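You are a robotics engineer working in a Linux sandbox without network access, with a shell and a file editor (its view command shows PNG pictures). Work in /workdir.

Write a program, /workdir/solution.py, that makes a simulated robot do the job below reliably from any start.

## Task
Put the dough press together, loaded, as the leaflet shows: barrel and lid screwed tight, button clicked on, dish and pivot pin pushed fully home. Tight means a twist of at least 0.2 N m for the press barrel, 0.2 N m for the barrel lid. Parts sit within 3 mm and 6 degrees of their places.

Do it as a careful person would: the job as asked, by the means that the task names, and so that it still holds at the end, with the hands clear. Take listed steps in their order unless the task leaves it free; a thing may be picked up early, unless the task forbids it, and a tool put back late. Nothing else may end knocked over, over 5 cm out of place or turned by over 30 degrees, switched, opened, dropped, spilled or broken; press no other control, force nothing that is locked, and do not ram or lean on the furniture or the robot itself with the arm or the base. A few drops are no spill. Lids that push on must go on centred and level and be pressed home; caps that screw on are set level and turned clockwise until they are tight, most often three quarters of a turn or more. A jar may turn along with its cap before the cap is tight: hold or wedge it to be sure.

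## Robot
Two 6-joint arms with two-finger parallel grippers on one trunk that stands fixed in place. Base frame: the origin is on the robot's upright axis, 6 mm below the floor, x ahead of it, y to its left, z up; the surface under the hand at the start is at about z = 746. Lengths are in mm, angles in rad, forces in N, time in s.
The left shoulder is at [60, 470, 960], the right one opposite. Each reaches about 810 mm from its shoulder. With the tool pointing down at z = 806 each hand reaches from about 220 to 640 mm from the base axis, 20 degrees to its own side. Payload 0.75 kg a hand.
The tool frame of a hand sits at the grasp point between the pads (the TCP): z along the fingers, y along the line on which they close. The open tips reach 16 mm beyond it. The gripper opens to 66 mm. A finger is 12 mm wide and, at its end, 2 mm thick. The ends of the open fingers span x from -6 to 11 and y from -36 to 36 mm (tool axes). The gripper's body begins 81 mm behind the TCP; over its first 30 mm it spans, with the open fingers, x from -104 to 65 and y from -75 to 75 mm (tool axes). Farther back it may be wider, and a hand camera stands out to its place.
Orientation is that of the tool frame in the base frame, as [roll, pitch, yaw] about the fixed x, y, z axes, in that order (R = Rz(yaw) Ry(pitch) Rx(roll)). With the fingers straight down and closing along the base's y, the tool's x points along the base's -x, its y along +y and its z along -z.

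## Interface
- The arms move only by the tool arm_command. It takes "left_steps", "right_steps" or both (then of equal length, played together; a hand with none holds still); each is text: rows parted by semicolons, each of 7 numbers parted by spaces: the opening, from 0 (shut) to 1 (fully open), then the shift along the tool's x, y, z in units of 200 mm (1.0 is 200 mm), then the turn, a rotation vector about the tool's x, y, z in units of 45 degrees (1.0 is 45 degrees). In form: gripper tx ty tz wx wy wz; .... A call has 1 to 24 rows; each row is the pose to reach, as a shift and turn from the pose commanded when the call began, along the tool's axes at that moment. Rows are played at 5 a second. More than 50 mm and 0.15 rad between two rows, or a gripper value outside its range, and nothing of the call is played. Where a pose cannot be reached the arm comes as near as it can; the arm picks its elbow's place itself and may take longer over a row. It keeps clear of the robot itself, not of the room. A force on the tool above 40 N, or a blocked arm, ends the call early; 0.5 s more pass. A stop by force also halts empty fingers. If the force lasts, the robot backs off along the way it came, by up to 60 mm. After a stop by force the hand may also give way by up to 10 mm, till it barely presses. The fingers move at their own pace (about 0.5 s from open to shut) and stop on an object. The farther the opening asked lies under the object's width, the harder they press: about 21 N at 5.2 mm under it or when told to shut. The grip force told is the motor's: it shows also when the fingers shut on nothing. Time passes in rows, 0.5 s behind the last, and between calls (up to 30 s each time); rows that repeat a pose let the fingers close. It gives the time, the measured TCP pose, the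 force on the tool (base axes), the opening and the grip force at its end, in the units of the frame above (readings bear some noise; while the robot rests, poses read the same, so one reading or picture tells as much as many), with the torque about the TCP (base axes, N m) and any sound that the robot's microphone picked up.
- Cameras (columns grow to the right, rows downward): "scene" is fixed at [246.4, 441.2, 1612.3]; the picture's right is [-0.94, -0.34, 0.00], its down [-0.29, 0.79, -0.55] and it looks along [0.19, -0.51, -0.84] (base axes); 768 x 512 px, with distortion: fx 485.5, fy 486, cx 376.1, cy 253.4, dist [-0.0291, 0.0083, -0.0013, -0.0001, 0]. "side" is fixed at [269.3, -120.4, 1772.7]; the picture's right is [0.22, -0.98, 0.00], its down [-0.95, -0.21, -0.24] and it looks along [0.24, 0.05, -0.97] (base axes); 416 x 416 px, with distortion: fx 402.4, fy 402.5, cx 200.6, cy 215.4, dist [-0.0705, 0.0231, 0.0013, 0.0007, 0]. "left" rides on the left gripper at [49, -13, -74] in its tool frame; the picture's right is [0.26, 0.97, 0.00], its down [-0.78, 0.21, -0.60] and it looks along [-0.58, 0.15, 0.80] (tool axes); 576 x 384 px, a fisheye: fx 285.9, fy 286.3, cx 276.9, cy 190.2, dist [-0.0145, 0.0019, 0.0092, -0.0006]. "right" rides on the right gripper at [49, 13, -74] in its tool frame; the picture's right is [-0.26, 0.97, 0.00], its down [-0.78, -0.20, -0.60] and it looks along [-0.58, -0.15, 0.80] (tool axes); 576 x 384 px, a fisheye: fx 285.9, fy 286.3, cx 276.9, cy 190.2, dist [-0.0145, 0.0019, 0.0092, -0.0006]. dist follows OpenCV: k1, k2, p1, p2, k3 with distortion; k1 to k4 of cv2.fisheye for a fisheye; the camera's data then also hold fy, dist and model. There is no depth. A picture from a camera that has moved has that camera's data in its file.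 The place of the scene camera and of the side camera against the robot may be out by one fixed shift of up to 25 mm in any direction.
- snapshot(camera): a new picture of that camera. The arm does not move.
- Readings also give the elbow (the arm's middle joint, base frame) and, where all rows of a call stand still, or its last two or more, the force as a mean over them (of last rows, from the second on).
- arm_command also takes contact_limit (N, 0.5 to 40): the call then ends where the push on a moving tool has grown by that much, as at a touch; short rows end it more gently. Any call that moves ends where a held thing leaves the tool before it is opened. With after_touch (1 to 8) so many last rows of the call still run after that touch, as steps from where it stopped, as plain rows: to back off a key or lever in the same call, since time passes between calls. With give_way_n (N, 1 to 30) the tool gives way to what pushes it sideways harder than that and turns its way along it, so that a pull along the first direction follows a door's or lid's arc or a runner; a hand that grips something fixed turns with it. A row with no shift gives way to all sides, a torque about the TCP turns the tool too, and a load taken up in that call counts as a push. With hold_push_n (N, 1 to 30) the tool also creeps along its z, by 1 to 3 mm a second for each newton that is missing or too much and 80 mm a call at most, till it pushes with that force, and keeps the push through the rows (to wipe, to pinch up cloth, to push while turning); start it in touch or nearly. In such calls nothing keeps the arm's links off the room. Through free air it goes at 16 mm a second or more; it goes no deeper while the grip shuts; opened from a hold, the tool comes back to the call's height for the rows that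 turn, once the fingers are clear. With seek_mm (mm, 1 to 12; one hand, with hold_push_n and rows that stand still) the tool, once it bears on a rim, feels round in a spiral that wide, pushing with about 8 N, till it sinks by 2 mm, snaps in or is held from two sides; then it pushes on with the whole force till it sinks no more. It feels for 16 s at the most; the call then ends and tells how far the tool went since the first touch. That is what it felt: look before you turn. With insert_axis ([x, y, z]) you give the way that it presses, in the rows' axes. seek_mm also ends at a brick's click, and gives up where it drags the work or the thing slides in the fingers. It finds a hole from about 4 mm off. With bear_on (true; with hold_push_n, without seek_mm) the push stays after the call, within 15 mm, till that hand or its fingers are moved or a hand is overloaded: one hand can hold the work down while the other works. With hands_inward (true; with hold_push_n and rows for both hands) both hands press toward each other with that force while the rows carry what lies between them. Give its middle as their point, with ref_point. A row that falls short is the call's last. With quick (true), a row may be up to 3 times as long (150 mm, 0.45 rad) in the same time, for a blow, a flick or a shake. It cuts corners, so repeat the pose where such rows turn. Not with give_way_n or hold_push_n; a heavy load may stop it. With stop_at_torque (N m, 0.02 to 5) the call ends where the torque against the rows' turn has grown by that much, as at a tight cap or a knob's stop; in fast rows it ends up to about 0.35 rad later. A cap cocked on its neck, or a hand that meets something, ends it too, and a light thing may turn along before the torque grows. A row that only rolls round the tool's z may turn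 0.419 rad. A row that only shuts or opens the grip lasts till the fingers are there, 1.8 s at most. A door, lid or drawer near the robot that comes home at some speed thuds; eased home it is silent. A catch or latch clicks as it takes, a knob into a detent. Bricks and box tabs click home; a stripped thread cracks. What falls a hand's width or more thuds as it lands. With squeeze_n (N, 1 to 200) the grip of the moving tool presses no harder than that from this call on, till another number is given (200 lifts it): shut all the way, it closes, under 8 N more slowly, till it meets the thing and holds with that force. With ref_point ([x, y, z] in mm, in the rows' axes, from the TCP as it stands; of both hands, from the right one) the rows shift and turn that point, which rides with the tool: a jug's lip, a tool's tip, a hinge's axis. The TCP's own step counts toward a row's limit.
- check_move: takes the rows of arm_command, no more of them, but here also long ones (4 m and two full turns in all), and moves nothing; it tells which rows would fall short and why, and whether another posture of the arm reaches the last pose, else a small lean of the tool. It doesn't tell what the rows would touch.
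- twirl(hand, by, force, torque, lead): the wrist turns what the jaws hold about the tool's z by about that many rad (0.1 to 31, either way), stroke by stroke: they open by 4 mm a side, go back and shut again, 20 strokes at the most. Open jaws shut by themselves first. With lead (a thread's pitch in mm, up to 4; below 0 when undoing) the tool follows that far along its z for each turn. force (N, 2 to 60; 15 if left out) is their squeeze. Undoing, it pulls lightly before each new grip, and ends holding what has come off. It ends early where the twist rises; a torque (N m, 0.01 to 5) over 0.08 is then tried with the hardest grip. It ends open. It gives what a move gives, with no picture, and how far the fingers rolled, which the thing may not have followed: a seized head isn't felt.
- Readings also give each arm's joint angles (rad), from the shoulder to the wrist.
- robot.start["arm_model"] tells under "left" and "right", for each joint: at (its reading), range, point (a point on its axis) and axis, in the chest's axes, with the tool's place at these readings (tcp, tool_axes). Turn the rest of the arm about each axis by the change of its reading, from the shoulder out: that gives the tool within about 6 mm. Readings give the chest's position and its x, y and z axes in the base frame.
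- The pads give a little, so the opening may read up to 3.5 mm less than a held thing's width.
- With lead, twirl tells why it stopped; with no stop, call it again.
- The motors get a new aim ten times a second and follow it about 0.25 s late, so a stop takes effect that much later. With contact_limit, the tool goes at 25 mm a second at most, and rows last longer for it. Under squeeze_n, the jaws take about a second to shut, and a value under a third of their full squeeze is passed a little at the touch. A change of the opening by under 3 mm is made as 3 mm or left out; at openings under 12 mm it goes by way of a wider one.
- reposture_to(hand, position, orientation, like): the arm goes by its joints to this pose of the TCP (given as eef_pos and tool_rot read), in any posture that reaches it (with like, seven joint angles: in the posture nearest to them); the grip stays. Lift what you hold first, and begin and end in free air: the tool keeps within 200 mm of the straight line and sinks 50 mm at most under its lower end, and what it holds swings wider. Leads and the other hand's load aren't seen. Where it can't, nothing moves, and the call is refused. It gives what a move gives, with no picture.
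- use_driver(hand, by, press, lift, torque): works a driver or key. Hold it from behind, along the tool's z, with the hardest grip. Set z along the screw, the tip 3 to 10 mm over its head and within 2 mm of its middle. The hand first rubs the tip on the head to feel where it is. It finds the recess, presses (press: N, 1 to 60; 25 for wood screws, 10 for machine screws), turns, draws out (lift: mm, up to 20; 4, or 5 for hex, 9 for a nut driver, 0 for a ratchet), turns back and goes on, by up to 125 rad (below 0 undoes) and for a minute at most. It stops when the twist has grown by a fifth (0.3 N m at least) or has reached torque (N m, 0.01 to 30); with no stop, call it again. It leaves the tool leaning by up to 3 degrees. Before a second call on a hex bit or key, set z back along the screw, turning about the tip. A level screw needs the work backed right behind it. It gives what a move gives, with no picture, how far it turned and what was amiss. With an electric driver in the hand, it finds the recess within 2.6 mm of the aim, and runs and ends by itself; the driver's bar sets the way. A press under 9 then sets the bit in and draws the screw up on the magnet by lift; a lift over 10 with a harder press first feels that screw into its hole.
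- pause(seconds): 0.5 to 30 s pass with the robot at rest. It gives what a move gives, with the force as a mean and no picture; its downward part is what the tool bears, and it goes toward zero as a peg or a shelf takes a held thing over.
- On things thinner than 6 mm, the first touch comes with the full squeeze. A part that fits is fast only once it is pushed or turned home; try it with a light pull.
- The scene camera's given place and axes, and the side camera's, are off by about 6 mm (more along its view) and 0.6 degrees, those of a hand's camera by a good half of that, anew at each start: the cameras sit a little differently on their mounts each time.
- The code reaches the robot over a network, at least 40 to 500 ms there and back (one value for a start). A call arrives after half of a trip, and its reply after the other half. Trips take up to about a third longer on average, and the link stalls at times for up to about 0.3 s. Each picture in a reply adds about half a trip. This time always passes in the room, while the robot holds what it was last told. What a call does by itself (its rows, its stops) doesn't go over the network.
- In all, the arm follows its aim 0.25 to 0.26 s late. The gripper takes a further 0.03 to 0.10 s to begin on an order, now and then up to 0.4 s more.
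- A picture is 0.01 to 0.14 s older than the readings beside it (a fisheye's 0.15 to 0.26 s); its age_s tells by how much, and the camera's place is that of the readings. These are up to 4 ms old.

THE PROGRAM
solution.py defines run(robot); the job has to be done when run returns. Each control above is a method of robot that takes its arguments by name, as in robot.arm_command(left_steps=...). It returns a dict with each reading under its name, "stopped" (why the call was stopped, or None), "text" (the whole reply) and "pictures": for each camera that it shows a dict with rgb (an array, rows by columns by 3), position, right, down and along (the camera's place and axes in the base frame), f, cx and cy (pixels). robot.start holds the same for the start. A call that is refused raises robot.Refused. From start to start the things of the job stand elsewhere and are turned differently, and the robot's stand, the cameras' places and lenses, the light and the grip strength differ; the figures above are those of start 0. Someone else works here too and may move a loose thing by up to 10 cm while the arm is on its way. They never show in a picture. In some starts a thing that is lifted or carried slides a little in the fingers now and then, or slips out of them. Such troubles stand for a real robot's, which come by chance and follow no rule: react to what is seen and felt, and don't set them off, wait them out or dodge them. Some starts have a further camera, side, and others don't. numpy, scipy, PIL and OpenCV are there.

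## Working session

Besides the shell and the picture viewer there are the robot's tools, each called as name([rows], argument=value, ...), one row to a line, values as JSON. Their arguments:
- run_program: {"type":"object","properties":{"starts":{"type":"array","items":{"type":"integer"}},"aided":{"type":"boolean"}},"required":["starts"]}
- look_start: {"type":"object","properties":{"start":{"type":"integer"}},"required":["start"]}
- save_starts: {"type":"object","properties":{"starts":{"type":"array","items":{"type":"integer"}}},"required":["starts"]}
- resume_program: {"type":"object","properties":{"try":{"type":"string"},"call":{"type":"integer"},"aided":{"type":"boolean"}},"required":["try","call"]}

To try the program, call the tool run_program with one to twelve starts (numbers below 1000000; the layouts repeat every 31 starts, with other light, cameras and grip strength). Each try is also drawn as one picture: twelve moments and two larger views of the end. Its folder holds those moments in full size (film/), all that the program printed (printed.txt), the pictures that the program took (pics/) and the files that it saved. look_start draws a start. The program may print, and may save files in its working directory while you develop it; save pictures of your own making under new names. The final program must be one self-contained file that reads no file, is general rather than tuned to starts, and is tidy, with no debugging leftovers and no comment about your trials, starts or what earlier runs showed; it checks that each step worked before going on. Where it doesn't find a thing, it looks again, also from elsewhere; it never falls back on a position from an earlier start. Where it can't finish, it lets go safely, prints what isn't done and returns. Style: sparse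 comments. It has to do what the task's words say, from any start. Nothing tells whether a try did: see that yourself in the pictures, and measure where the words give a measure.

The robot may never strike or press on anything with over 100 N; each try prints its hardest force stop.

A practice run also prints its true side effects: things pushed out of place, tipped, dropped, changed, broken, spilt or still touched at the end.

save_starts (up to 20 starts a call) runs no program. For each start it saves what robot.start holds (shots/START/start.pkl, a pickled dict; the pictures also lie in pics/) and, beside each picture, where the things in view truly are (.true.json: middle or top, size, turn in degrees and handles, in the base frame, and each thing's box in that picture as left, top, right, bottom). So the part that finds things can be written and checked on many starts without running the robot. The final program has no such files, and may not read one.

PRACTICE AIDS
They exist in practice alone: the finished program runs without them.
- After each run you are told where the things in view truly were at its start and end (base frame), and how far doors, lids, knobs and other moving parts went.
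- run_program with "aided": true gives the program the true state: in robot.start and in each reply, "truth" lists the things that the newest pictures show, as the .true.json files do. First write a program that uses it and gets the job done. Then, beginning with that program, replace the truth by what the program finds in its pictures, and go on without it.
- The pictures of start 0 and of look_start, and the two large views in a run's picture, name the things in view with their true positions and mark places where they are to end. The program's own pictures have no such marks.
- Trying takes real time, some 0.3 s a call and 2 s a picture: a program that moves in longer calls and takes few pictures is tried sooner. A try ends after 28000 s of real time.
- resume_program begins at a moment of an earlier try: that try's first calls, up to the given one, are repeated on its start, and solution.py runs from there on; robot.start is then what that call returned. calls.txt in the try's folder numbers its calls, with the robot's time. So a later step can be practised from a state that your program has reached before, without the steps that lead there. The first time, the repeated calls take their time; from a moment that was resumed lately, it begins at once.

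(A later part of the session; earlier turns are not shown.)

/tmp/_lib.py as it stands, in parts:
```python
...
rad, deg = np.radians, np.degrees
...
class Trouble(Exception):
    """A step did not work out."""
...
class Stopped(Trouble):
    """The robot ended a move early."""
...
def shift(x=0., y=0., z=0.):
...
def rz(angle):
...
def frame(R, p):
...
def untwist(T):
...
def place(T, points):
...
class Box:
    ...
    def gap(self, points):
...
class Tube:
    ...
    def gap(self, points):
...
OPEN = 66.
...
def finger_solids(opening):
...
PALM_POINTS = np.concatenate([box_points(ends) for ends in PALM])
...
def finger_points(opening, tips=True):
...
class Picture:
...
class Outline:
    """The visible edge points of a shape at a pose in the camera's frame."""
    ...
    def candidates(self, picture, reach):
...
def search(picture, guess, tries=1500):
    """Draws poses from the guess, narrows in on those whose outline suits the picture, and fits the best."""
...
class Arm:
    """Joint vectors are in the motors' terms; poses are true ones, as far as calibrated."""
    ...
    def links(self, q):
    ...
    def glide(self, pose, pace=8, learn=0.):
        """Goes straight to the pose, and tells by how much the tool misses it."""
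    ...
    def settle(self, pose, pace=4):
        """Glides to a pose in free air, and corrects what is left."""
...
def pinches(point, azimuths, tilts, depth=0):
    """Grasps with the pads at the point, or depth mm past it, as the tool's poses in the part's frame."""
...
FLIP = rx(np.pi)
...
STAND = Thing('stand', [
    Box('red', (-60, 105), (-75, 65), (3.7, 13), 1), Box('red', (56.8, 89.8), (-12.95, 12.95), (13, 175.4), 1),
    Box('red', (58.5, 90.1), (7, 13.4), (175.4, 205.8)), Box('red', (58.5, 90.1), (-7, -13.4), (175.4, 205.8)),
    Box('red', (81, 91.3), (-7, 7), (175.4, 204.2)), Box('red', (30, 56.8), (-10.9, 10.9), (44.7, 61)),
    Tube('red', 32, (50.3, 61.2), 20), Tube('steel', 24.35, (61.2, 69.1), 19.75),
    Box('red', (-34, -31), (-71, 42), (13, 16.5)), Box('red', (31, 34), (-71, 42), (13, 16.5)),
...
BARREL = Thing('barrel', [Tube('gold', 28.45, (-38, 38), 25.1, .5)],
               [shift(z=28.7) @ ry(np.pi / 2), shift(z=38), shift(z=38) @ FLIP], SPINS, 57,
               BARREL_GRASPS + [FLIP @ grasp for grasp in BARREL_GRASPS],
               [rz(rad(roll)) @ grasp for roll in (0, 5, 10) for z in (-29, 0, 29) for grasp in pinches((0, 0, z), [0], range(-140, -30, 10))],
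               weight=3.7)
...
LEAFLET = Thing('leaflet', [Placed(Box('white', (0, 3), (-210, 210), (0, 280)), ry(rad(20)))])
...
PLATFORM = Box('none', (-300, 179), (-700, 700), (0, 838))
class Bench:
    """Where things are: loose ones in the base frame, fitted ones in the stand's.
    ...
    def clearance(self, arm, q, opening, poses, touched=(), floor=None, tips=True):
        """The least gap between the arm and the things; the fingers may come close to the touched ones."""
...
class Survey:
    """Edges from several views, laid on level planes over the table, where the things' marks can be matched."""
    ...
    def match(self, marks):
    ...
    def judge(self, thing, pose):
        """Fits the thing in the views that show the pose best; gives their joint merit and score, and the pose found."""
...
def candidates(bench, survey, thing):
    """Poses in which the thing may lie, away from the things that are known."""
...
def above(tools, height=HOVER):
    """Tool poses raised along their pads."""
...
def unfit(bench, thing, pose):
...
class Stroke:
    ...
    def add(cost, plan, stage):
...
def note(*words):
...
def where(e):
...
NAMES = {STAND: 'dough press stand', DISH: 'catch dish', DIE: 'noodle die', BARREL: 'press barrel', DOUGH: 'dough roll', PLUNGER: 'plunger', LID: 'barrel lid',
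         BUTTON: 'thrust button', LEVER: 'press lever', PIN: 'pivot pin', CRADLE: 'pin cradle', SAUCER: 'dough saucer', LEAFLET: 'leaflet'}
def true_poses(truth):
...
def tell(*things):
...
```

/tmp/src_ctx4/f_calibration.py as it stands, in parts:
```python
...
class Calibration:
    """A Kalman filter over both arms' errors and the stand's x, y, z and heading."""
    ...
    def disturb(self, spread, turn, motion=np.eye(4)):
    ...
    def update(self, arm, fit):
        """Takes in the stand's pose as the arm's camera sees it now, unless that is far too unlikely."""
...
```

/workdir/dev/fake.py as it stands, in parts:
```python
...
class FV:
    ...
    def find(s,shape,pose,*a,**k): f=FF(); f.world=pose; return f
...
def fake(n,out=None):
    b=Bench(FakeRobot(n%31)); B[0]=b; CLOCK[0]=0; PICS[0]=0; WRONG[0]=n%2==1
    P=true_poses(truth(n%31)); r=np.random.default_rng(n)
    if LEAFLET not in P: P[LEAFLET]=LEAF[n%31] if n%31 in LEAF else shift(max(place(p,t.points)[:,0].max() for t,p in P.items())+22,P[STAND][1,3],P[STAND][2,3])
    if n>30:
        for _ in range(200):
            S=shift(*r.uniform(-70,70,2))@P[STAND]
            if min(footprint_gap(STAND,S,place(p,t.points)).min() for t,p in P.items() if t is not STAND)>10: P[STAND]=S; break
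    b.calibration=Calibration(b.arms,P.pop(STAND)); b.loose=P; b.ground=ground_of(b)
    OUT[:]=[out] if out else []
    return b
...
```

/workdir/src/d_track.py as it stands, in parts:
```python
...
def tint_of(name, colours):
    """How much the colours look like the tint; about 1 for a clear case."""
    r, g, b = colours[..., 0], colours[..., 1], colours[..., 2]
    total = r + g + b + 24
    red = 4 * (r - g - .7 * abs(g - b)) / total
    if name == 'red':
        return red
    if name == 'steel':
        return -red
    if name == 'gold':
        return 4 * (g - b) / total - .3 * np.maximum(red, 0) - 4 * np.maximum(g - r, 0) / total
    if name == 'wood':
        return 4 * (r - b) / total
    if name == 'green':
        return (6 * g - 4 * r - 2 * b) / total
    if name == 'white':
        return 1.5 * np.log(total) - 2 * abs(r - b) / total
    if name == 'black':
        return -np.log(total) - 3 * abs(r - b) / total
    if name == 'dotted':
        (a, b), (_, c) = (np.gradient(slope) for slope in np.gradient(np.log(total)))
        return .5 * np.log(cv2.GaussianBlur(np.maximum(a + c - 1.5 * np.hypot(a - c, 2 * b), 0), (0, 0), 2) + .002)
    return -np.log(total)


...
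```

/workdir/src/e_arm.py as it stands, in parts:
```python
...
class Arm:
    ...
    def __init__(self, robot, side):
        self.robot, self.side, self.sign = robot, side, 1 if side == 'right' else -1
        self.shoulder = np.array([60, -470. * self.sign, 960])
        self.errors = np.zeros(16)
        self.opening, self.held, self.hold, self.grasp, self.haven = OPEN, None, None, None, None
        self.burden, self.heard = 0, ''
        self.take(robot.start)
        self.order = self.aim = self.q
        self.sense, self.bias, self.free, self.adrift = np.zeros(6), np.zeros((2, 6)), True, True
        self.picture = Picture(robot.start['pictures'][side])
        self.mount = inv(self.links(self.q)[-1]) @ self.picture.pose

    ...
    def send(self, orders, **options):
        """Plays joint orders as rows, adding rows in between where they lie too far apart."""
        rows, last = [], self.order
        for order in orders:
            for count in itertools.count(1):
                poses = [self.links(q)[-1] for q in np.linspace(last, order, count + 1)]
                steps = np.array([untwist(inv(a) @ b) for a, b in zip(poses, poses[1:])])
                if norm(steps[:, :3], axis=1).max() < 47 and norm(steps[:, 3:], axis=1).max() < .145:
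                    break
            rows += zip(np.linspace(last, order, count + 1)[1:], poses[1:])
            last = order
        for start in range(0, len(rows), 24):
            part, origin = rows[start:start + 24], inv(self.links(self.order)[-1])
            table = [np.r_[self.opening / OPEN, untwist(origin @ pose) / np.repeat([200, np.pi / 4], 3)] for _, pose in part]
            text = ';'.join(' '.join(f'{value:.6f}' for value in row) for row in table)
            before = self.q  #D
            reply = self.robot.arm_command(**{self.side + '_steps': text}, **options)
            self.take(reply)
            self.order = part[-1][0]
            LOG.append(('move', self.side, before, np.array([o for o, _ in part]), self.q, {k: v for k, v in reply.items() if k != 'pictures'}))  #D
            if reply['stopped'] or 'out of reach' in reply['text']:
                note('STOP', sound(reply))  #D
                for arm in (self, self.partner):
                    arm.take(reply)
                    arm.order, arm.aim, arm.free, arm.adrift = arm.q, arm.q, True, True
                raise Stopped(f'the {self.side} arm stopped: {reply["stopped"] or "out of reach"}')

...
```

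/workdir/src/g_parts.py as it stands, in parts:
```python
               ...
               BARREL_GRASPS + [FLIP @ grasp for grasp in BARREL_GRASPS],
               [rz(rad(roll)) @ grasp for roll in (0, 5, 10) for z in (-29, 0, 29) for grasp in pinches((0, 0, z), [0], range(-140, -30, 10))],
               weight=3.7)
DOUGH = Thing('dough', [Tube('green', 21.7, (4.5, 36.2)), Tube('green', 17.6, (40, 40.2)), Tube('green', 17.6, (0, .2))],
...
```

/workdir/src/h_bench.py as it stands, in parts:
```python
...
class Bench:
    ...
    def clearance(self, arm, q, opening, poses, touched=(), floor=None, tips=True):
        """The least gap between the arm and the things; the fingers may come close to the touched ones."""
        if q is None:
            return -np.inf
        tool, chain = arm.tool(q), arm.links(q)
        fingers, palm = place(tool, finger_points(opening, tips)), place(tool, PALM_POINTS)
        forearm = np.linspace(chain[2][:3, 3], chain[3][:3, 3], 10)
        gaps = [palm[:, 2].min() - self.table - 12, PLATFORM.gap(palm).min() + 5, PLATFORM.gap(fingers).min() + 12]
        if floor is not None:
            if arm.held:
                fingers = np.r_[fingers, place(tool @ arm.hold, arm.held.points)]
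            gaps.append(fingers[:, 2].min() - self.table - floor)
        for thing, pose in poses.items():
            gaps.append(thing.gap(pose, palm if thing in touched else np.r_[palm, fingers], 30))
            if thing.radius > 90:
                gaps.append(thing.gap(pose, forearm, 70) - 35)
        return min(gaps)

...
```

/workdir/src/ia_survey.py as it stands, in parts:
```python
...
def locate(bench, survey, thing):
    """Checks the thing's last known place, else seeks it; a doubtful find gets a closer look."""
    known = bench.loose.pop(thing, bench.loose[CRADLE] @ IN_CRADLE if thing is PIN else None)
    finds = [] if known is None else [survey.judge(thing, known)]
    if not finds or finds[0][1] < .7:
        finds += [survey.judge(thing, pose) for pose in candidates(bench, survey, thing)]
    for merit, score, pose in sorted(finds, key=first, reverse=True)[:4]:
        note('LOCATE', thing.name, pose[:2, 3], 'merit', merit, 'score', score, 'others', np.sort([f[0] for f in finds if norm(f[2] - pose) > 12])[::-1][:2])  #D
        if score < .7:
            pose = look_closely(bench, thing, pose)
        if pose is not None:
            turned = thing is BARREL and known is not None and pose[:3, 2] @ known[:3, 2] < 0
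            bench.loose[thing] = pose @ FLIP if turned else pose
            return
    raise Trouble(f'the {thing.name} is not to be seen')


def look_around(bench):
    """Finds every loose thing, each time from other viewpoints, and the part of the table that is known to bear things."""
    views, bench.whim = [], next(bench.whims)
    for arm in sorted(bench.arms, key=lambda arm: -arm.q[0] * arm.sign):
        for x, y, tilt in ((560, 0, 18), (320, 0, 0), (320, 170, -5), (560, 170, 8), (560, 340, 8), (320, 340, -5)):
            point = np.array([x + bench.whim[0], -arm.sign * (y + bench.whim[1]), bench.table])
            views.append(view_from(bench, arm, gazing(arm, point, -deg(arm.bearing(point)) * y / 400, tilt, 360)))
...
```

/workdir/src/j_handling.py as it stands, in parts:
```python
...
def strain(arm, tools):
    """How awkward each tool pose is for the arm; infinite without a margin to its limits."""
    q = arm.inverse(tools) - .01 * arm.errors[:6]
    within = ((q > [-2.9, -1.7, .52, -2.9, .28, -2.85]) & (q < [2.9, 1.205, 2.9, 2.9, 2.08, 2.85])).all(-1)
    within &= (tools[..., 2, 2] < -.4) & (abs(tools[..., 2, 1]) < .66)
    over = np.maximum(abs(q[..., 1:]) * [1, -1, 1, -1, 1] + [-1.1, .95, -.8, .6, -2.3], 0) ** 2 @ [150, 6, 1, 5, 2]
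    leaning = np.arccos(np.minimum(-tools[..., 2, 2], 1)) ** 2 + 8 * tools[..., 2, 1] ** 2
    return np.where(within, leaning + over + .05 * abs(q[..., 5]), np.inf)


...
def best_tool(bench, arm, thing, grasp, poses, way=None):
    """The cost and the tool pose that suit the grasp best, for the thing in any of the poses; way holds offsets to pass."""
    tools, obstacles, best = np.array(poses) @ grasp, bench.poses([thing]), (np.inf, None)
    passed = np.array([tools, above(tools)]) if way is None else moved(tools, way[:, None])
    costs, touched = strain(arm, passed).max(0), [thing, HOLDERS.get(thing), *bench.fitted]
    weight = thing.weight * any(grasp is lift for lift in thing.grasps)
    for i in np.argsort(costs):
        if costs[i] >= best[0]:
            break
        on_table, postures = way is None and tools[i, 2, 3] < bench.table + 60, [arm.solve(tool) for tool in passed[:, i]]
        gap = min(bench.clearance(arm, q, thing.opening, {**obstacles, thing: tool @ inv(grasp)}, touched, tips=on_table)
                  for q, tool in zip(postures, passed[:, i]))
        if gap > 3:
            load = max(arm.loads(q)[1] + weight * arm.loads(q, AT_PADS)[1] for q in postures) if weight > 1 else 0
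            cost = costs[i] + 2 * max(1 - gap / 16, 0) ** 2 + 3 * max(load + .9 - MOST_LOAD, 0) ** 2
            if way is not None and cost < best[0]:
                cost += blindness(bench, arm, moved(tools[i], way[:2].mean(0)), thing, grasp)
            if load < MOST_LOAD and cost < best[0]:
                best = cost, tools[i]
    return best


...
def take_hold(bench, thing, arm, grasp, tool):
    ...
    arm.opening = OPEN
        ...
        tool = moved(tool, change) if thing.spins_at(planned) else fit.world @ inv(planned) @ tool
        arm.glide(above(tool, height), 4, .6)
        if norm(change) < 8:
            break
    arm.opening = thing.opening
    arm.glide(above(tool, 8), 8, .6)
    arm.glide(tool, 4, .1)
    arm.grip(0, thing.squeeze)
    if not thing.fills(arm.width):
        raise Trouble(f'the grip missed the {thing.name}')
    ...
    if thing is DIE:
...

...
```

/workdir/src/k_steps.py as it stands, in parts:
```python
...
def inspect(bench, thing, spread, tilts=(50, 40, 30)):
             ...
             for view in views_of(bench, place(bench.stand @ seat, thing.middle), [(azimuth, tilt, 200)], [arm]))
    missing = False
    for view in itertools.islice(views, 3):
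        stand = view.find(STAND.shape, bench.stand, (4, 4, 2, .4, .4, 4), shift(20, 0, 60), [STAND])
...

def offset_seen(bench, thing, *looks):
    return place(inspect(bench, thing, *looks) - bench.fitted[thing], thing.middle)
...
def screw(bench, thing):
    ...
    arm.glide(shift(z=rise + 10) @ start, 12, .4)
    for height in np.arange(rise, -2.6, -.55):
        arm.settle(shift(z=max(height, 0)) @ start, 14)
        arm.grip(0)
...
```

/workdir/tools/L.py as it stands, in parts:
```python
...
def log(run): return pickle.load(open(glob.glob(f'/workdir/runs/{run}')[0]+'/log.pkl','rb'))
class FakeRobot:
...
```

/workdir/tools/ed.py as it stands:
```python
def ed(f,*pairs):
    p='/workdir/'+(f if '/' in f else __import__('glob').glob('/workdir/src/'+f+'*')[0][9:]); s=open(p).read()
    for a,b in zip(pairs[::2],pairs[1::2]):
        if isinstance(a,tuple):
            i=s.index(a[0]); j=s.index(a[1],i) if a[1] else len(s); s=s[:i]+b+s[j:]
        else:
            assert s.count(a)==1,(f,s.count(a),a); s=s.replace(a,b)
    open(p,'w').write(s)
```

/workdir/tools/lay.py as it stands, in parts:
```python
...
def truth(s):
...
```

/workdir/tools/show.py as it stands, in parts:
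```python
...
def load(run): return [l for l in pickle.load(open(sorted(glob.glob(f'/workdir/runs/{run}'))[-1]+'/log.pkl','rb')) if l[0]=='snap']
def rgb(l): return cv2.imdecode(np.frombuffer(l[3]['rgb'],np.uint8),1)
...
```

```bash
cd /workdir; cat > dev/gold.py <<'EOF'
import sys,re,collections; sys.path.insert(0,'/workdir/tools')
import L
from L import *
from show import load,rgb
def data(names,runs,low=.45):
    D=[]; by={t.name:t for t in NAMES}
    for d in sorted(sum((glob.glob('/workdir/runs/'+a) for a in runs),[])):
        r=d.split('/')[-1]; F=collections.defaultdict(list)
        for l in open(d+'/out.txt'):
            m=re.match(r"(\d+) +(fit|held) \[?'?(\w*)'?\]? score (\S+)",l)
            if m: F[int(m[1])].append((m[2],m[3]))
        for l in load(r):
            p=None; done=set()
            for (how,n),f in sorted(zip(F[l[2]],l[8]),key=lambda x:-x[1]['score']) if len(F[l[2]])==len(l[8]) else []:
                if n in names and n not in done and len(f['pixels'])>20:
                    p=p or Picture({**l[3],'rgb':rgb(l)}); o=Outline(p,by[n].shape,f['pose']); done.add(n)
                    if len(o.pixels)<10: continue
                    k=norm(o.pixels[:,None]-f['pixels'],axis=2).min(1)<3
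                    for a in ('points','pixels','normal','kind','owner'): setattr(o,a,getattr(o,a)[k])
                    D.append((r,l[2],how,n,f['score'],p,o))
    return D
def score(p,o):
    w,t=o.candidates(p,3); tr=t/(1+(w/.8)**2)**2; m=w[np.arange(len(w)),tr.argmax(1)]; g=(abs(m)<1.2)&(tr.max(1)>.08); k=np.where(o.kind=='crease',.3,1)
    return g@k/k.sum()
if __name__=='__main__':
    D=data(('barrel','lid'),['043_*','042_*','027_*']); old=L.tint_of
    def mk(f):
        def t(name,c):
            if name!='gold': return old(name,c)
            r,g,b=c[...,0],c[...,1],c[...,2]; T=r+g+b+24
            return f((r-g)/T,(g-b)/T,np.maximum(4*(r-g-.7*abs(g-b))/T,0))
        return t
    C={'old':lambda u,v,red:4*v-.3*red-4*np.maximum(-u,0),'rb4':lambda u,v,red:4*(u+v)-1.3*red,'rb5':lambda u,v,red:5*(u+v)-1.6*red,'u5v3':lambda u,v,red:5*u+3*v-1.6*red,
       'min':lambda u,v,red:7*np.minimum(u,v)-.5*red,'mix':lambda u,v,red:4*np.minimum(u,v)+3*v-.4*red,'mix2':lambda u,v,red:5*np.minimum(u,v)+4*v-.4*red,'v6':lambda u,v,red:7*v-.3*red-4*np.maximum(-u,0)}
    pos=[d for d in D if d[4]>.45]; neg=[d for d in D if d[4]<=.45]; print(len(pos),len(neg))
    for k,f in C.items():
        L.tint_of=mk(f)
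        print(k,*(f'{n} %s'%np.percentile([score(*d[5:]) for d in pos if d[3]==n],[0,3,10,50]) for n in ('barrel','lid')),'neg',np.percentile([score(*d[5:]) for d in neg],[50,90,100]))
EOF
python3 dev/gold.py; SC=1 COLS=3 python3 tools/show.py 043_start15:418,436 043_start14:378 043_start16:442 043_start22:185 043_start11:459
```

```text
313 76
old barrel [0.44 0.61 0.71 0.86] lid [0.45 0.53 0.61 0.79] neg [0.22 0.28 0.37]
rb4 barrel [0.65 0.72 0.77 0.89] lid [0.5  0.57 0.64 0.8 ] neg [0.22 0.28 0.37]
rb5 barrel [0.67 0.74 0.78 0.9 ] lid [0.51 0.58 0.65 0.8 ] neg [0.23 0.3  0.38]
u5v3 barrel [0.64 0.72 0.77 0.89] lid [0.48 0.57 0.64 0.8 ] neg [0.2  0.26 0.36]
min barrel [0.51 0.68 0.76 0.87] lid [0.42 0.48 0.58 0.77] neg [0.09 0.14 0.3 ]
mix barrel [0.62 0.71 0.77 0.89] lid [0.47 0.57 0.62 0.8 ] neg [0.2  0.26 0.35]
mix2 barrel [0.66 0.72 0.78 0.89] lid [0.48 0.58 0.63 0.8 ] neg [0.22 0.29 0.37]
v6 barrel [0.54 0.67 0.76 0.89] lid [0.51 0.56 0.65 0.8 ] neg [0.25 0.32 0.4 ]
```

View /workdir/v/m.png

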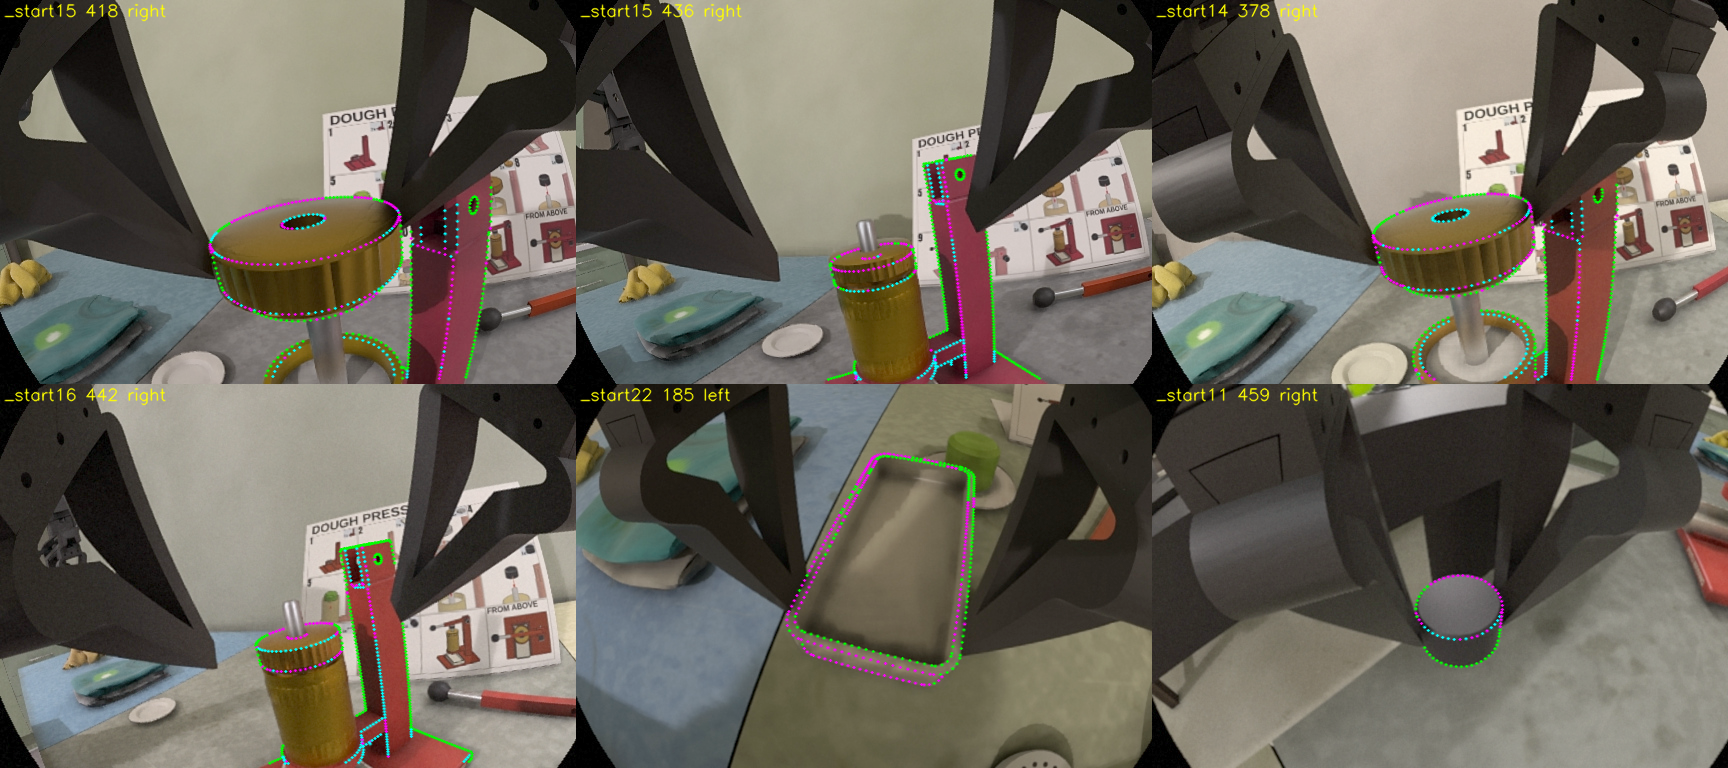

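```bash
cd /workdir; cat tools/pr.py | head -30; awk '$1>=419 && $1<=476' runs/043_start15/out.txt | grep -v "calib\|TRUE stand\|glide\|travel\|grip" | cut -c1-120 | head -70; awk '$1>=505 && $1<=553' runs/043_start15/out.txt | grep "TRUE lid\|SEEN\|TIGH" | cut -c1-120
```

```text
"""pr.py RUN step : compact glide/TRUE table"""
import sys,re
t=open(f'/workdir/runs/{sys.argv[1]}/out.txt').read()
i=t.index('===== the '+sys.argv[2]); j=t.find('=====',i+8); lo,hi=(int(v) for v in (sys.argv[3:5] or (0,99999)))
out=[]
for l in t[i:j].split('\n')[1:]:
    if not l or not l.split()[0].isdigit() or not lo<=int(l.split()[0])<=hi: continue
    l=re.sub(r'-?\d+\.\d*',lambda m:f'{float(m[0]):.1f}'.removesuffix('.0') if 'score' not in l else m[0],l); l=re.sub(r' +',' ',l).replace('[ ','[').replace(' ]',']')
    m=re.match(r'(\d+) glide (\w)\w+ (\[.*?\]) miss (\[.*?\]) \[.*?\] F (\[.*?\]) \[.*?\] w (\S+) ?(.*)',l)
    if m: l=f'{m[1]}{m[2]} {m[3]} m{m[4]} F{m[5]} {m[7]}'
    if ' TRUE ' in l: out[-1]+=' T:'+l.split(' TRUE ')[1]
    else: out.append(l[:150])
print('\n'.join(out))
420 TRUE lid [ -0.1  -1.8 185. ] yaw -158 tilt 1 [176. 195.]
421 feed 41.58 [0.25 0.94 0.  ] [0. 0. 0.]
421 TRUE lid [ -0.7   0.4 182. ] yaw -158 tilt 0 [172. 192.]
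422 feed 38.05 [0.92 0.56 0.  ] [0. 0. 0.]
422 TRUE lid [ -0.7   0.4 179. ] yaw -158 tilt 0 [169. 189.]
423 feed 34.55 [0.79 0.75 0.  ] [0. 0. 0.]
423 TRUE lid [ -0.7   0.4 176. ] yaw -158 tilt 0 [166. 185.]
424 feed 31.55 [0.67 0.54 0.  ] [0. 0. 0.]
424 TRUE lid [ -0.7   0.4 172. ] yaw -158 tilt 0 [163. 182.]
425 feed 27.87 [0.09 0.81 0.  ] [0. 0. 0.]
425 TRUE lid [ -0.7   0.4 169. ] yaw -158 tilt 0 [159. 179.]
426 feed 24.24 [-0.1   0.76  0.  ] [0. 0. 0.]
426 TRUE lid [ -0.7   0.4 165. ] yaw -158 tilt 0 [155. 175.]
427 feed 20.44 [0.07 0.81 0.  ] [0. 0. 0.]
427 TRUE lid [ -0.7   0.4 161. ] yaw -158 tilt 0 [152. 171.]
428 feed 16.85 [0.43 0.61 0.  ] [0. 0. 0.]
428 TRUE lid [ -0.7   0.4 158. ] yaw -158 tilt 0 [148. 168.]
429 feed 13.35 [0.51 0.6  0.  ] [0. 0. 0.]
429 TRUE lid [ -0.7   0.4 154. ] yaw -158 tilt 0 [144. 164.]
430 feed 9.85 [0.07 0.4  0.  ] [0. 0. 0.]
430 TRUE lid [ -0.   -0.4 151. ] yaw -158 tilt 0 [141. 161.]
431 feed 5.75 [0.42 0.42 0.  ] [0. 0. 0.]
431 TRUE lid [ -0.7   0.4 147. ] yaw -158 tilt 0 [137. 156.]
434 TRUE lid [ -0.7   0.4 147. ] yaw -157 tilt 0 [137. 156.]
436   fit ['stand'] score 0.91 n 247 moved [ 0.41 -0.    0.24] [-0.02  0.1  -0.18]
436   fit ['lid'] score 0.54 n 44 moved [-0.23  0.07  0.64] [-0.14  0.06  0.  ]
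436 SEEN lid [-0.23 -0.09  0.64] [-0.14 -0.06 -0.  ] 0.54
436 TRUE lid [ -0.7   0.4 147. ] yaw -157 tilt 0 [137. 156.]
440   fit ['stand'] score 0.79 n 358 moved [-0.67  0.56  1.68] [0.17 0.   0.02]
444 stroke 0.06 55.80
444 TRUE lid [ -0.   -0.4 146. ] yaw 132 tilt 0 [137. 156.]
449 stroke 0.08 57.50
449 TRUE lid [ -0.   -0.4 146. ] yaw 61 tilt 0 [136. 155.]
455 stroke 0.08 55.80
455 TRUE lid [ -0.   -0.4 145. ] yaw -15 tilt 0 [136. 155.]
460 stroke 0.10 57.00
460 TRUE lid [ -0.   -0.4 145. ] yaw -86 tilt 0 [135. 154.]
465 stroke 0.05 57.10
465 TRUE lid [ -0.   -0.4 144. ] yaw -158 tilt 0 [135. 154.]
470 stroke 0.06 55.80
470 TRUE lid [ -0.   -0.4 144. ] yaw 131 tilt 0 [134. 153.]
475 TROUBLE Trouble('the lid does not come tight') screw_lid_on
514 SEEN lid [-0.32 -0.41  1.02] [-0.09  0.85 -0.  ] 0.71
514 TRUE lid [ -0.   -0.4 144. ] yaw 131 tilt 0 [134. 153.]
522 TRUE lid [ -0.   -0.4 143. ] yaw 59 tilt 0 [134. 153.]
527 TRUE lid [ -0.   -0.4 143. ] yaw -13 tilt 0 [133. 152.]
532 TRUE lid [  0.7   0.3 142. ] yaw -85 tilt 0 [133. 152.]
544 TIGHTEN [0.11 0.37 0.36 0.39 0.42 0.41 0.43] 57.30
544 TRUE lid [  0.7   0.3 142. ] yaw -158 tilt 0 [132. 151.]
552 SEEN lid [-0.27 -0.09 -0.07] [ 0.34 -0.43 -0.  ] 0.59
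552 TRUE lid [  0.7   0.3 142. ] yaw -158 tilt 0 [132. 151.]
```

```bash
cd /workdir; awk '$1>=338 && $1<=366' runs/043_start16/out.txt | grep -v "calib\|TRUE stand" | cut -c1-170
```

```text
338 CHECKPOINT insert_plunger 704.10 cpu 46.95
338 ===== the lid
338 FETCH lid right tilt -22.00 cost 0.78 seat 0.26 0.07
339 travel right [ 248.34 -188.78  801.17] q [ 0.75  0.32  2.17  0.6   0.81 -2.08] vias 0 miss [ 0.71 -0.99  0.11] w 65.50 
340   fit ['lid'] score 0.89 n 113 moved [0.32 1.99 0.18] [-0.26 -0.15  0.  ]
341 glide right [ 248.65 -186.78  795.35] miss [0.85 0.2  0.37] [-0.04  0.07  0.18] F [-3.2 -4.4  3.5] [-0.01  0.12  0.12] w 65.50 
342 glide right [ 248.65 -186.78  764.35] miss [0.71 0.32 0.34] [ 0.02 -0.44 -0.33] F [2.3 0.7 2.7] [-0.05  0.1   0.11] w 65.50 
343 glide right [ 248.65 -186.78  756.35] miss [-0.54 -1.   -0.18] [-0.03  0.06  0.08] F [-3.9 -3.7  3.6] [-0.03  0.19  0.11] w 65.50 
344 grip right 0 57.20 33.10 
345 glide right [ 248.65 -186.78  801.35] miss [-0.24 -0.19  1.02] [0.08 0.08 0.02] F [-0.3 -2.3 -7.5] [ 0.07 -0.13 -0.1 ] w 57.20 
346   held lid score 0.81 0.44 n 135 moved [-0.62 -0.13  0.11] [-0.16  0.28  0.06]
348 travel right [381.5   16.41 963.98] q [ 1.08  0.68  0.92 -0.3   1.38  0.93] vias 1 miss [ 0.91  1.96 -2.98] w 57.20 
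349 glide right [381.5   16.41 947.98] miss [-0.09  1.01 -1.32] [ 0.05 -0.1   0.06] F [ 8.8 16.  -0.2] [-0.12  0.14 -0.04] w 57.20 
350   held lid score 0.90 0.60 n 158 moved [ 0.04 -0.09 -0.03] [ 0.3   0.16 -0.12]
350   fit ['stand'] score 0.95 n 166 moved [ 0.43 -0.87 -0.17] [-0.09 -0.07 -0.25]
351 glide right [381.69  15.89 942.8 ] miss [-0.48 -0.2  -0.2 ] [ 0.08 -0.12  0.14] F [ 8.1 15.3 -1. ] [-0.15  0.1  -0.03] w 57.20 
352   held lid score 0.91 0.60 n 160 moved [-0.03 -0.    0.01] [-0.03  0.01  0.01]
352   fit ['stand'] score 0.98 n 185 moved [ 0.19 -0.52 -0.25] [-0.04 -0.04 -0.14]
353 glide right [381.53  16.07 937.71] miss [ 0.79 -1.64 -0.09] [-0.22 -0.07 -0.05] F [0.1 0.8 2.1] [-0.14  0.1  -0.06] w 57.20 
354 glide right [381.53  16.07 935.71] miss [ 0.01 -1.34 -2.4 ] [-0.5   0.29 -0.24] F [-2.6 -7.9 -1.3] [ 0.13 -0.13  0.06] w 57.20 
354 TRUE lid [  0.2  -1.5 186. ] yaw -73 tilt 0 [176. 196.]
355 glide right [381.56  16.04 927.3 ] miss [ 0.42 -0.03  0.41] [ 0.18  0.06 -0.39] F [0.8 1.3 1.2] [-0.12  0.12 -0.03] w 57.20 
355 feed 40.00 [0.39 0.04 0.  ] [0. 0. 0.]
355 TRUE lid [  0.4  -0.1 180. ] yaw -73 tilt 0 [171. 190.]
356 glide right [381.56  16.04 921.71] miss [0.73 0.82 0.9 ] [ 0.21 -0.04 -0.26] F [ 0.5 -0.4  0.5] [-0.11  0.15 -0.04] w 57.20 
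356 feed 34.91 [0.74 0.91 0.  ] [0. 0. 0.]
356 TRUE lid [ -0.2   0.7 175. ] yaw -73 tilt 0 [166. 185.]
357 glide right [381.56  16.04 916.61] miss [1.08 1.75 2.09] [ 0.26 -0.02 -0.23] F [1.1 0.4 2.6] [-0.13  0.14 -0.08] w 57.20 
357 feed 31.00 [1.09 1.86 0.  ] [0. 0. 0.]
357 TRUE lid [ -0.8   1.6 171. ] yaw -73 tilt 0 [162. 181.]
358 glide right [381.56  16.04 912.71] miss [0.62 1.39 1.58] [ 0.27  0.   -0.21] F [2.2 0.9 1.4] [-0.14  0.13 -0.06] w 57.20 
358 feed 26.58 [0.61 1.51 0.  ] [0. 0. 0.]
358 TRUE lid [ -0.8   1.6 167. ] yaw -73 tilt 1 [157. 177.]
359 glide right [381.56  16.04 908.28] miss [0.56 1.43 1.48] [ 0.28  0.02 -0.19] F [0.9 2.  2.3] [-0.14  0.17 -0.04] w 57.20 
359 feed 22.06 [0.55 1.55 0.  ] [0. 0. 0.]
359 TRUE lid [ -0.8   1.6 163. ] yaw -73 tilt 1 [153. 172.]
360 glide right [381.56  16.04 903.76] miss [0.29 1.28 0.87] [ 0.29  0.04 -0.29] F [0.6 2.3 2. ] [-0.18  0.13 -0.07] w 57.20 
360 feed 16.92 [0.27 1.4  0.  ] [0. 0. 0.]
360 TRUE lid [ -0.8   1.6 157. ] yaw -73 tilt 1 [148. 167.]
361 glide right [381.56  16.04 898.63] miss [0.22 1.42 0.78] [ 0.23  0.04 -0.06] F [ 0.8 -0.6  1. ] [-0.11  0.16 -0.07] w 57.20 
361 feed 11.70 [0.2  1.52 0.  ] [0. 0. 0.]
361 TRUE lid [ -0.8   1.6 152. ] yaw -73 tilt 0 [143. 162.]
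362 STOP stopped in row 4 (right hand): the force on the tool passed its limit at 40 N (the readings are from after the stop); the commanded pose is now the measured one
362 TROUBLE Stopped('the right arm stopped: stopped in row 4 (right hand): the force on the tool passed its limit at 40 N (the readings are from after the stop); the comm
363 glide left [380.   440.   960.82] miss [-0.9  -0.96  0.87] [ 0.02 -0.13  0.  ] F [-0.2 -0.9  0.4] [-0.02 -0.17  0.01] w 29.50 
364 glide right [381.5   16.41 947.98] miss [ 0.72 -0.18 15.64] [ 1.26 -0.82  0.43] F [-0.5 -0.4 -6.4] [ 0.12 -0.17  0.03] w 57.20 
364 ASIDE lid right -> [265.   -75.   730.87] cost 0.30 tried 0
366 travel right [265.56 -76.37 801.26] q [ 0.92  0.49  1.85  0.58  0.78 -1.61] vias 1 miss [0.4  3.57 1.97] w 57.20 
```

```bash
cd /workdir; python3 - <<'EOF'
import sys,pickle; sys.path.insert(0,'/workdir/tools')
from L import *
for r,name in (('043_start16','barrel lid'),('043_start12','dough press stand')):
  M=[l for l in pickle.load(open(f'/workdir/runs/{r}/log.pkl','rb')) if l[0]=='move']
  for i,l in enumerate(M):
    if l[5]['stopped'] and 'force' in l[5]['stopped']:
        for m in M[i-1:i+3]:
            s=l[1]; a=Arm(FakeRobot(0),s); x=m[5]
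            print(x['t'],m[1],a.links(m[3][-1])[-1][:3,3],x[s+'_eef_pos'],x[s+'_contact_force'],[(t['centre'],t['yaw'],t['tilt']) for t in x['truth'] if t['name']==name])
        print()
EOF
grep -l "passed its limit" runs/*/out.txt; grep -h "passed its limit" runs/*/out.txt | grep STOP | cut -c1-110
```

```text
746.4 right [380.24   3.99 902.33] [379.5, 2.8, 896.1] [0.8, -0.6, 1.0] [([373.0, 17.0, 884.0], -109.0, 0)]
748.3 right [380.33   4.01 897.13] [379.9, 2.1, 890.8] [0.6, -0.3, -3.8] [([373.0, 16.0, 879.0], -108.0, 0)]
749.5 left [ 370.34 -498.86  956.81] [379.9, 2.1, 890.8] [0.2, -2.0, -2.7] [([373.0, 16.0, 879.0], -108.0, 0)]
752.3 right [378.62   5.24 981.26] [379.3, 2.1, 959.8] [-0.5, -0.4, -6.4] [([373.0, 16.0, 948.0], -106.0, 1)]

215.9 left [326.02  50.82 770.43] [317.9, 57.7, 762.6] [-11.0, 11.3, 4.8] [([423.0, 64.0, 837.0], -133.0, 0)]
217.7 left [339.53  27.27 770.41] [323.7, 42.2, 762.2] [3.3, -3.8, -0.2] [([432.0, 56.0, 837.0], -127.0, 0)]
218.6 left [326.32  37.17 770.53] [323.9, 42.3, 762.2] [-0.2, 1.6, -3.1] [([432.0, 56.0, 837.0], -127.0, 0)]
219.7 left [328.4   39.95 784.14] [326.2, 43.0, 773.3] [5.3, -6.7, -3.1] [([432.0, 56.0, 837.0], -127.0, 0)]

runs/012_start24/out.txt
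runs/025_start10/out.txt
runs/025_start5/out.txt
runs/025_start6/out.txt
runs/027_start3/out.txt
runs/027_start5/out.txt
runs/036_start0/out.txt
runs/036_start9/out.txt
runs/043_start12/out.txt
runs/043_start16/out.txt
172 STOP stopped in row 4 (right hand): the force on the tool passed its limit at 40 N (the readings are from 
270 STOP stopped in row 5 (right hand): the force on the tool passed its limit at 40 N (the readings are from 
201 STOP stopped in row 5 (right hand): the force on the tool passed its limit at 40 N (the readings are from 
229 STOP stopped in row 2 (right hand): the force on the tool passed its limit at 40 N (the readings are from 
232 STOP stopped in row 5 (right hand): the force on the tool passed its limit at 40 N (the readings are from 
742 STOP stopped in row 3 (left hand): the force on the tool passed its limit at 44 N (the readings are from a
258 STOP stopped in row 6 (left hand): the force on the tool passed its limit at 40 N (the readings are from a
264 STOP stopped in row 4 (left hand): the force on the tool passed its limit at 40 N (the readings are from a
267 STOP stopped in row 4 (left hand): the force on the tool passed its limit at 40 N (the readings are from a
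270 STOP stopped in row 4 (left hand): the force on the tool passed its limit at 40 N (the readings are from a
160 STOP stopped in row 6 (left hand): the force on the tool passed its limit at 40 N (the readings are from a
170 STOP stopped in row 4 (left hand): the force on the tool passed its limit at 40 N (the readings are from a
173 STOP stopped in row 4 (left hand): the force on the tool passed its limit at 40 N (the readings are from a
107 STOP stopped in row 5 (left hand): the force on the tool passed its limit at 40 N (the readings are from a
362 STOP stopped in row 4 (right hand): the force on the tool passed its limit at 40 N (the readings are from 
```

```bash
cd /workdir; cat > /tmp/e.py <<'EOF'
import sys; sys.path.insert(0,'/workdir/tools')
from ed import ed
ed('d_track',"return 4 * (g - b) / total - .3 * np.maximum(red, 0) - 4 * np.maximum(g - r, 0) / total","return 5 * (r - b) / total - 1.6 * np.maximum(red, 0) - 5 * np.maximum(g - r, 0) / total")
ed('g_parts',"""               [rz(rad(roll)) @ grasp for roll in (0, 5, 10) for z in (-29, 0, 29) for grasp in pinches((0, 0, z), [0], range(-140, -30, 10))],
               weight=3.7)""","""               [end @ rz(rad(roll)) @ grasp for end, roll, z in itertools.product((np.eye(4), FLIP), (0, 5, 10), (-29, 0, 29))
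                for grasp in pinches((0, 0, z), [0], range(-140, -30, 10))], weight=3.7)""")
ed('h_bench',"""        fingers, palm = place(tool, finger_points(opening, tips)), place(tool, PALM_POINTS)
""","""        fingers, palm = place(tool, finger_points(opening, tips)), place(tool, PALM_POINTS)
        as_read = place(chain[-1], np.r_[finger_points(opening), PALM_POINTS])
""","PLATFORM.gap(palm).min() + 5, PLATFORM.gap(fingers).min() + 12]","PLATFORM.gap(as_read).min() - 1]")
ed('j_handling',"""        gap = min(bench.clearance(arm, q, thing.opening, {**obstacles, thing: tool @ inv(grasp)}, touched, tips=on_table)
                  for q, tool in zip(postures, passed[:, i]))""","""        gap = min(bench.clearance(arm, q, opening, {**obstacles, thing: tool @ inv(grasp)}, touched, tips=on_table)
                  for q, tool, opening in zip(postures, passed[:, i], openings))""",
"""    costs, touched =""","""    openings = [thing.opening, OPEN] if way is None else [thing.opening] * len(way)
    costs, touched =""",
"""        arm.glide(above(tool, height), 4, .6)
        if norm(change) < 8:
            break
    arm.opening = thing.opening
""","""        arm.opening = thing.opening
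        arm.glide(above(tool, height), 4, .6)
        if norm(change) < 8:
            break
""",
"""    return np.where(within, leaning + over + .05 * abs(q[..., 5]), np.inf)""",
"""    stopped = sum(norm((tools - stop) * [2, 2, 2, 1 / 80], axis=(-2, -1)) < 1 for stop in arm.stops)
    return np.where(within, leaning + over + .05 * abs(q[..., 5]) + 3 * stopped, np.inf)""",
'''"""How awkward each tool pose is for the arm; infinite without a margin to its limits."""''',
'''"""How awkward each tool pose is for the arm: more so near where it got stuck, infinitely at its limits."""''')
ed('e_arm',"self.burden, self.heard = 0, ''","self.burden, self.heard, self.stops = 0, '', []",
"""                raise Stopped(""","""                if not reply['stopped'] or 'force' in reply['stopped']:
                    self.stops.append(self.tool())
                raise Stopped(""")
ed('k_steps',("    missing = False\n","def offset_seen"),'''    finds = []
    for view in itertools.islice(views, 3):
        stand = view.find(STAND.shape, bench.stand, (4, 4, 2, .4, .4, 4), shift(20, 0, 60), [STAND])
        if stand.score > .55:
            bench.calibration.disturb(2, .03)
            bench.calibration.update(view.arm, stand)
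            fit = view.find(thing.shape, stand.world @ seat, spread, frame(seat.T, thing.middle), [thing])
            finds.append((fit.score, inv(stand.world) @ fit.world))
            if fit.score > .65:
                break
    if not finds:
        raise Trouble('the stand is not where it was')
    score, pose = max(finds, key=first)
    note('SEEN', thing.name, place(pose - seat, thing.middle), deg(untwist(pose @ inv(seat))[3:]), score); tell(thing, STAND)  #D
    if score < .45:
        unfit(bench, thing, seat)
    return pose


''',"""    for height in np.arange(rise, -2.6, -.55):
        arm.settle(shift(z=max(height, 0)) @ start, 14)""","""    for stroke in range(15):
        arm.settle(shift(z=max(rise - stroke / 2, 0)) @ start, 14)""")
ed('dev/fake.py',"""    b.calibration=Calibration(b.arms,P.pop(STAND));""","""    if n>61:
        P={t:shift(*r.normal(size=2)*2)@p for t,p in true_poses(truth(n%31)).items()}|{LEAFLET:P[LEAFLET]}; g=shift(*r.normal(size=2)*6); P={t:g@p for t,p in P.items()}
        P[BARREL]=P[BARREL]@(FLIP if r.random()<.5 else np.eye(4))
    b.calibration=Calibration(b.arms,P.pop(STAND))
    if n>61:
        for a in b.arms: a.errors[:6]=r.normal(size=6)*[1,.5,.5,3,3,3]
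   """)
EOF
python3 /tmp/e.py; cat src/f_calibration.py
```

```text
# ---------------------------------------------------------------- calibration

def find_mount(arm, picture):
    """Places the hand camera against the fingers, whose edges show in its picture."""
    guess = Guess(finger_edges(arm.width), inv(arm.mount), (3, 3, 3, 1, 1, 1))
    fit = Fit(picture, guess, stages=((45, 30), (30, 15), (22, 11), (12, 5)) + FINE)
    if fit.score > .6:
        arm.mount = inv(fit.pose)
    return fit.score > .6


class Calibration:
    """A Kalman filter over both arms' errors and the stand's x, y, z and heading."""

    def __init__(self, arms, stand):
        one_arm = np.r_[2, 2, 2, 5, 5, 5, .1, .2, 1.5, 1.5, 1.5, 1, 1.5, .4, .4, .4]
        self.arms, self.state = arms, np.r_[np.zeros(32), stand[:3, 3], 100 * heading(stand)]
        self.covariance = np.diag(np.r_[one_arm, one_arm, 25, 25, 15, 10] ** 2)

    def stand(self, state=None):
        x, y, z, yaw = (self.state if state is None else state)[32:]
        return shift(x, y, z) @ rz(yaw / 100)

    def disturb(self, spread, turn, motion=np.eye(4)):
        moved = motion @ self.stand()
        self.state[[32, 33, 35]] = moved[0, 3], moved[1, 3], 100 * heading(moved)
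        self.covariance[[32, 33, 35], [32, 33, 35]] += spread ** 2, spread ** 2, (100 * turn) ** 2

    def update(self, arm, fit):
        """Takes in the stand's pose as the arm's camera sees it now, unless that is far too unlikely."""
        own = np.arange(16) + 16 * self.arms.index(arm)
        used, seen = np.r_[own, 32:36], inv(fit.pose)
        eye = shift(*seen[:3, 3])

        def miss(state):
            return untwist(seen @ inv(arm.tool(errors=state[own]) @ arm.mount) @ self.stand(state)) / TWIST_UNITS

        carry = np.array([untwist(eye @ twist(d * TWIST_UNITS * .01) @ inv(eye)) * 100 / TWIST_UNITS for d in np.eye(6)]).T
        noise = 6 * inv(fit.info + np.eye(6) * 1e-4) + carry @ np.diag([.6, .6, .6, .15, .15, .15]) ** 2 @ carry.T
        state = self.state
        for _ in range(3):
            here, slope = miss(state), np.zeros((6, 36))
            for i in used:
                slope[:, i] = (miss(state + np.eye(36)[i] * .01) - here) * 100
            weight = inv(slope @ self.covariance @ slope.T + noise)
            surprise = slope @ (state - self.state) - here
            gain = self.covariance @ slope.T @ weight
            state = self.state + gain @ surprise
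        self.surprise = surprise @ weight @ surprise  #D
        if surprise @ weight @ surprise > 150:
            return False
        self.state, self.covariance = state, (np.eye(36) - gain @ slope) @ self.covariance
        for i, each in enumerate(self.arms):
            each.errors = state[16 * i:16 * i + 16]
        return True
```

```bash
cd /workdir; cat > dev/resurvey.py <<'EOF'
"""resurvey.py GLOB [things]: repeats each logged survey offline without any known place"""
import sys,re; sys.path.insert(0,'/workdir/tools')
import L
from L import *
from show import load,rgb
from multiprocessing import Pool
import types
class OV(View):
    camera=None
    def __init__(s,b,l):
        s.bench,s.picture,s.camera,s.fits=b,Picture({**l[3],'rgb':rgb(l)}),l[7],[]
        s.arm=types.SimpleNamespace(held=None); s.hand=[(finger_solids(l[5]),inv(l[6]))]
def one(d):
    r=d.split('/')[-1]; S=load(r); t=open(d+'/out.txt').read(); out=[]; by={x.name:x for x in NAMES}
    ends=[i for i,l in enumerate(S) if re.search(rf'^{l[2]} LOCATE',t,re.M) and not any(re.search(rf'^{m[2]} +(LOCATE|fit)',t,re.M) for m in S[i-3:i])]
    for e in ends:
        i=e-1
        while not re.search(rf'^{S[i][2]} +fit',t,re.M): i-=1
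        b=Bench(FakeRobot(0)); b.calibration=Calibration(b.arms,S[i][7]@S[i][8][0]['pose']); sv=Survey([OV(b,l) for l in S[i+1:e+1]],b.table,[(b.press,b.stand)])
        T=S[e][9]; g=b.stand[:3,3]-true_poses(T)[STAND][:3,3]; o=[]
        for th in [by[n] for n in sys.argv[2:]]:
            c=np.array(T[NAMES[th]]['centre'])+g
            if c[2]>b.table+45: continue
            F=sorted((sv.judge(th,p) for p in candidates(b,sv,th)),key=first,reverse=True); ok=[norm(place(f[2],th.middle)-c)<12 for f in F]
            good=[f for f,k in zip(F,ok) if k]; bad=[f for f,k in zip(F,ok) if not k]
            o.append(f"{th.name[:3]}{'' if ok[0] else '!!'} {good[0][1] if good else 0:.2f}/{max([f[1] for f in bad]+[0]):.2f}")
            if good: b.loose[th]=good[0][2]
        out.append(f'@{S[e][2]} '+' '.join(o))
    print(r,' | '.join(out),flush=True)
with Pool(2) as p: p.map(one,sorted(glob.glob('/workdir/runs/'+sys.argv[1])),1)
EOF
time python3 dev/resurvey.py '043_*' barrel lid
```

```text
043_start11 @48 bar 0.83/0.31 lid 0.98/0.40
043_start12 @51 bar 0.91/0.32 lid 0.84/0.31 | @148 bar 0.84/0.29 lid 0.86/0.34 | @399 lid 0.93/0.34 | @441 lid 0.85/0.33 | @483 lid 0.82/0.30 | @525 lid 0.87/0.31 | @565 lid 0.86/0.32
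043_start14 @48 bar 0.92/0.30 lid 0.91/0.39
043_start15 @50 bar 0.92/0.25 lid 0.96/0.37 | @511  | @644 
043_start13 @50 bar 0.89/0.25 lid 0.91/0.40 | @219 bar 0.79/0.23 lid 0.96/0.42 | @255 bar 0.81/0.33 lid 0.86/0.40 | @291 bar 0.85/0.32 lid 0.90/0.40 | @323 bar 0.75/0.22 lid 0.88/0.55 | @359 bar 0.81/0.20 lid 0.92/0.37
043_start16 @51 bar 0.79/0.27 lid 0.94/0.39 | @407 lid 0.88/0.41
043_start17 @50 bar 0.89/0.26 lid 0.90/0.49
043_start18 @50 bar 0.84/0.27 lid 0.91/0.39
043_start20 @50 bar 0.89/0.26 lid 0.90/0.43
043_start19 @50 bar 0.88/0.29 lid 0.88/0.51 | @88 bar 0.83/0.31 lid 0.91/0.48
043_start21 @50 bar 0.92/0.40 lid 0.99/0.33 | @95 bar 0.92/0.37 lid 0.95/0.35
043_start22 @48 bar 0.90/0.26 lid 0.89/0.42 | @272 bar 0.81/0.47 lid 0.91/0.40 | @324 bar 0.87/0.25 lid 0.93/0.43 | @376 bar 0.83/0.27 lid 0.93/0.41 | @428 bar 0.80/0.36 lid 0.89/0.42 | @480 bar 0.86/0.41 lid 0.90/0.39
real	0m24.778s
user	0m41.845s
sys	0m0.438s
```

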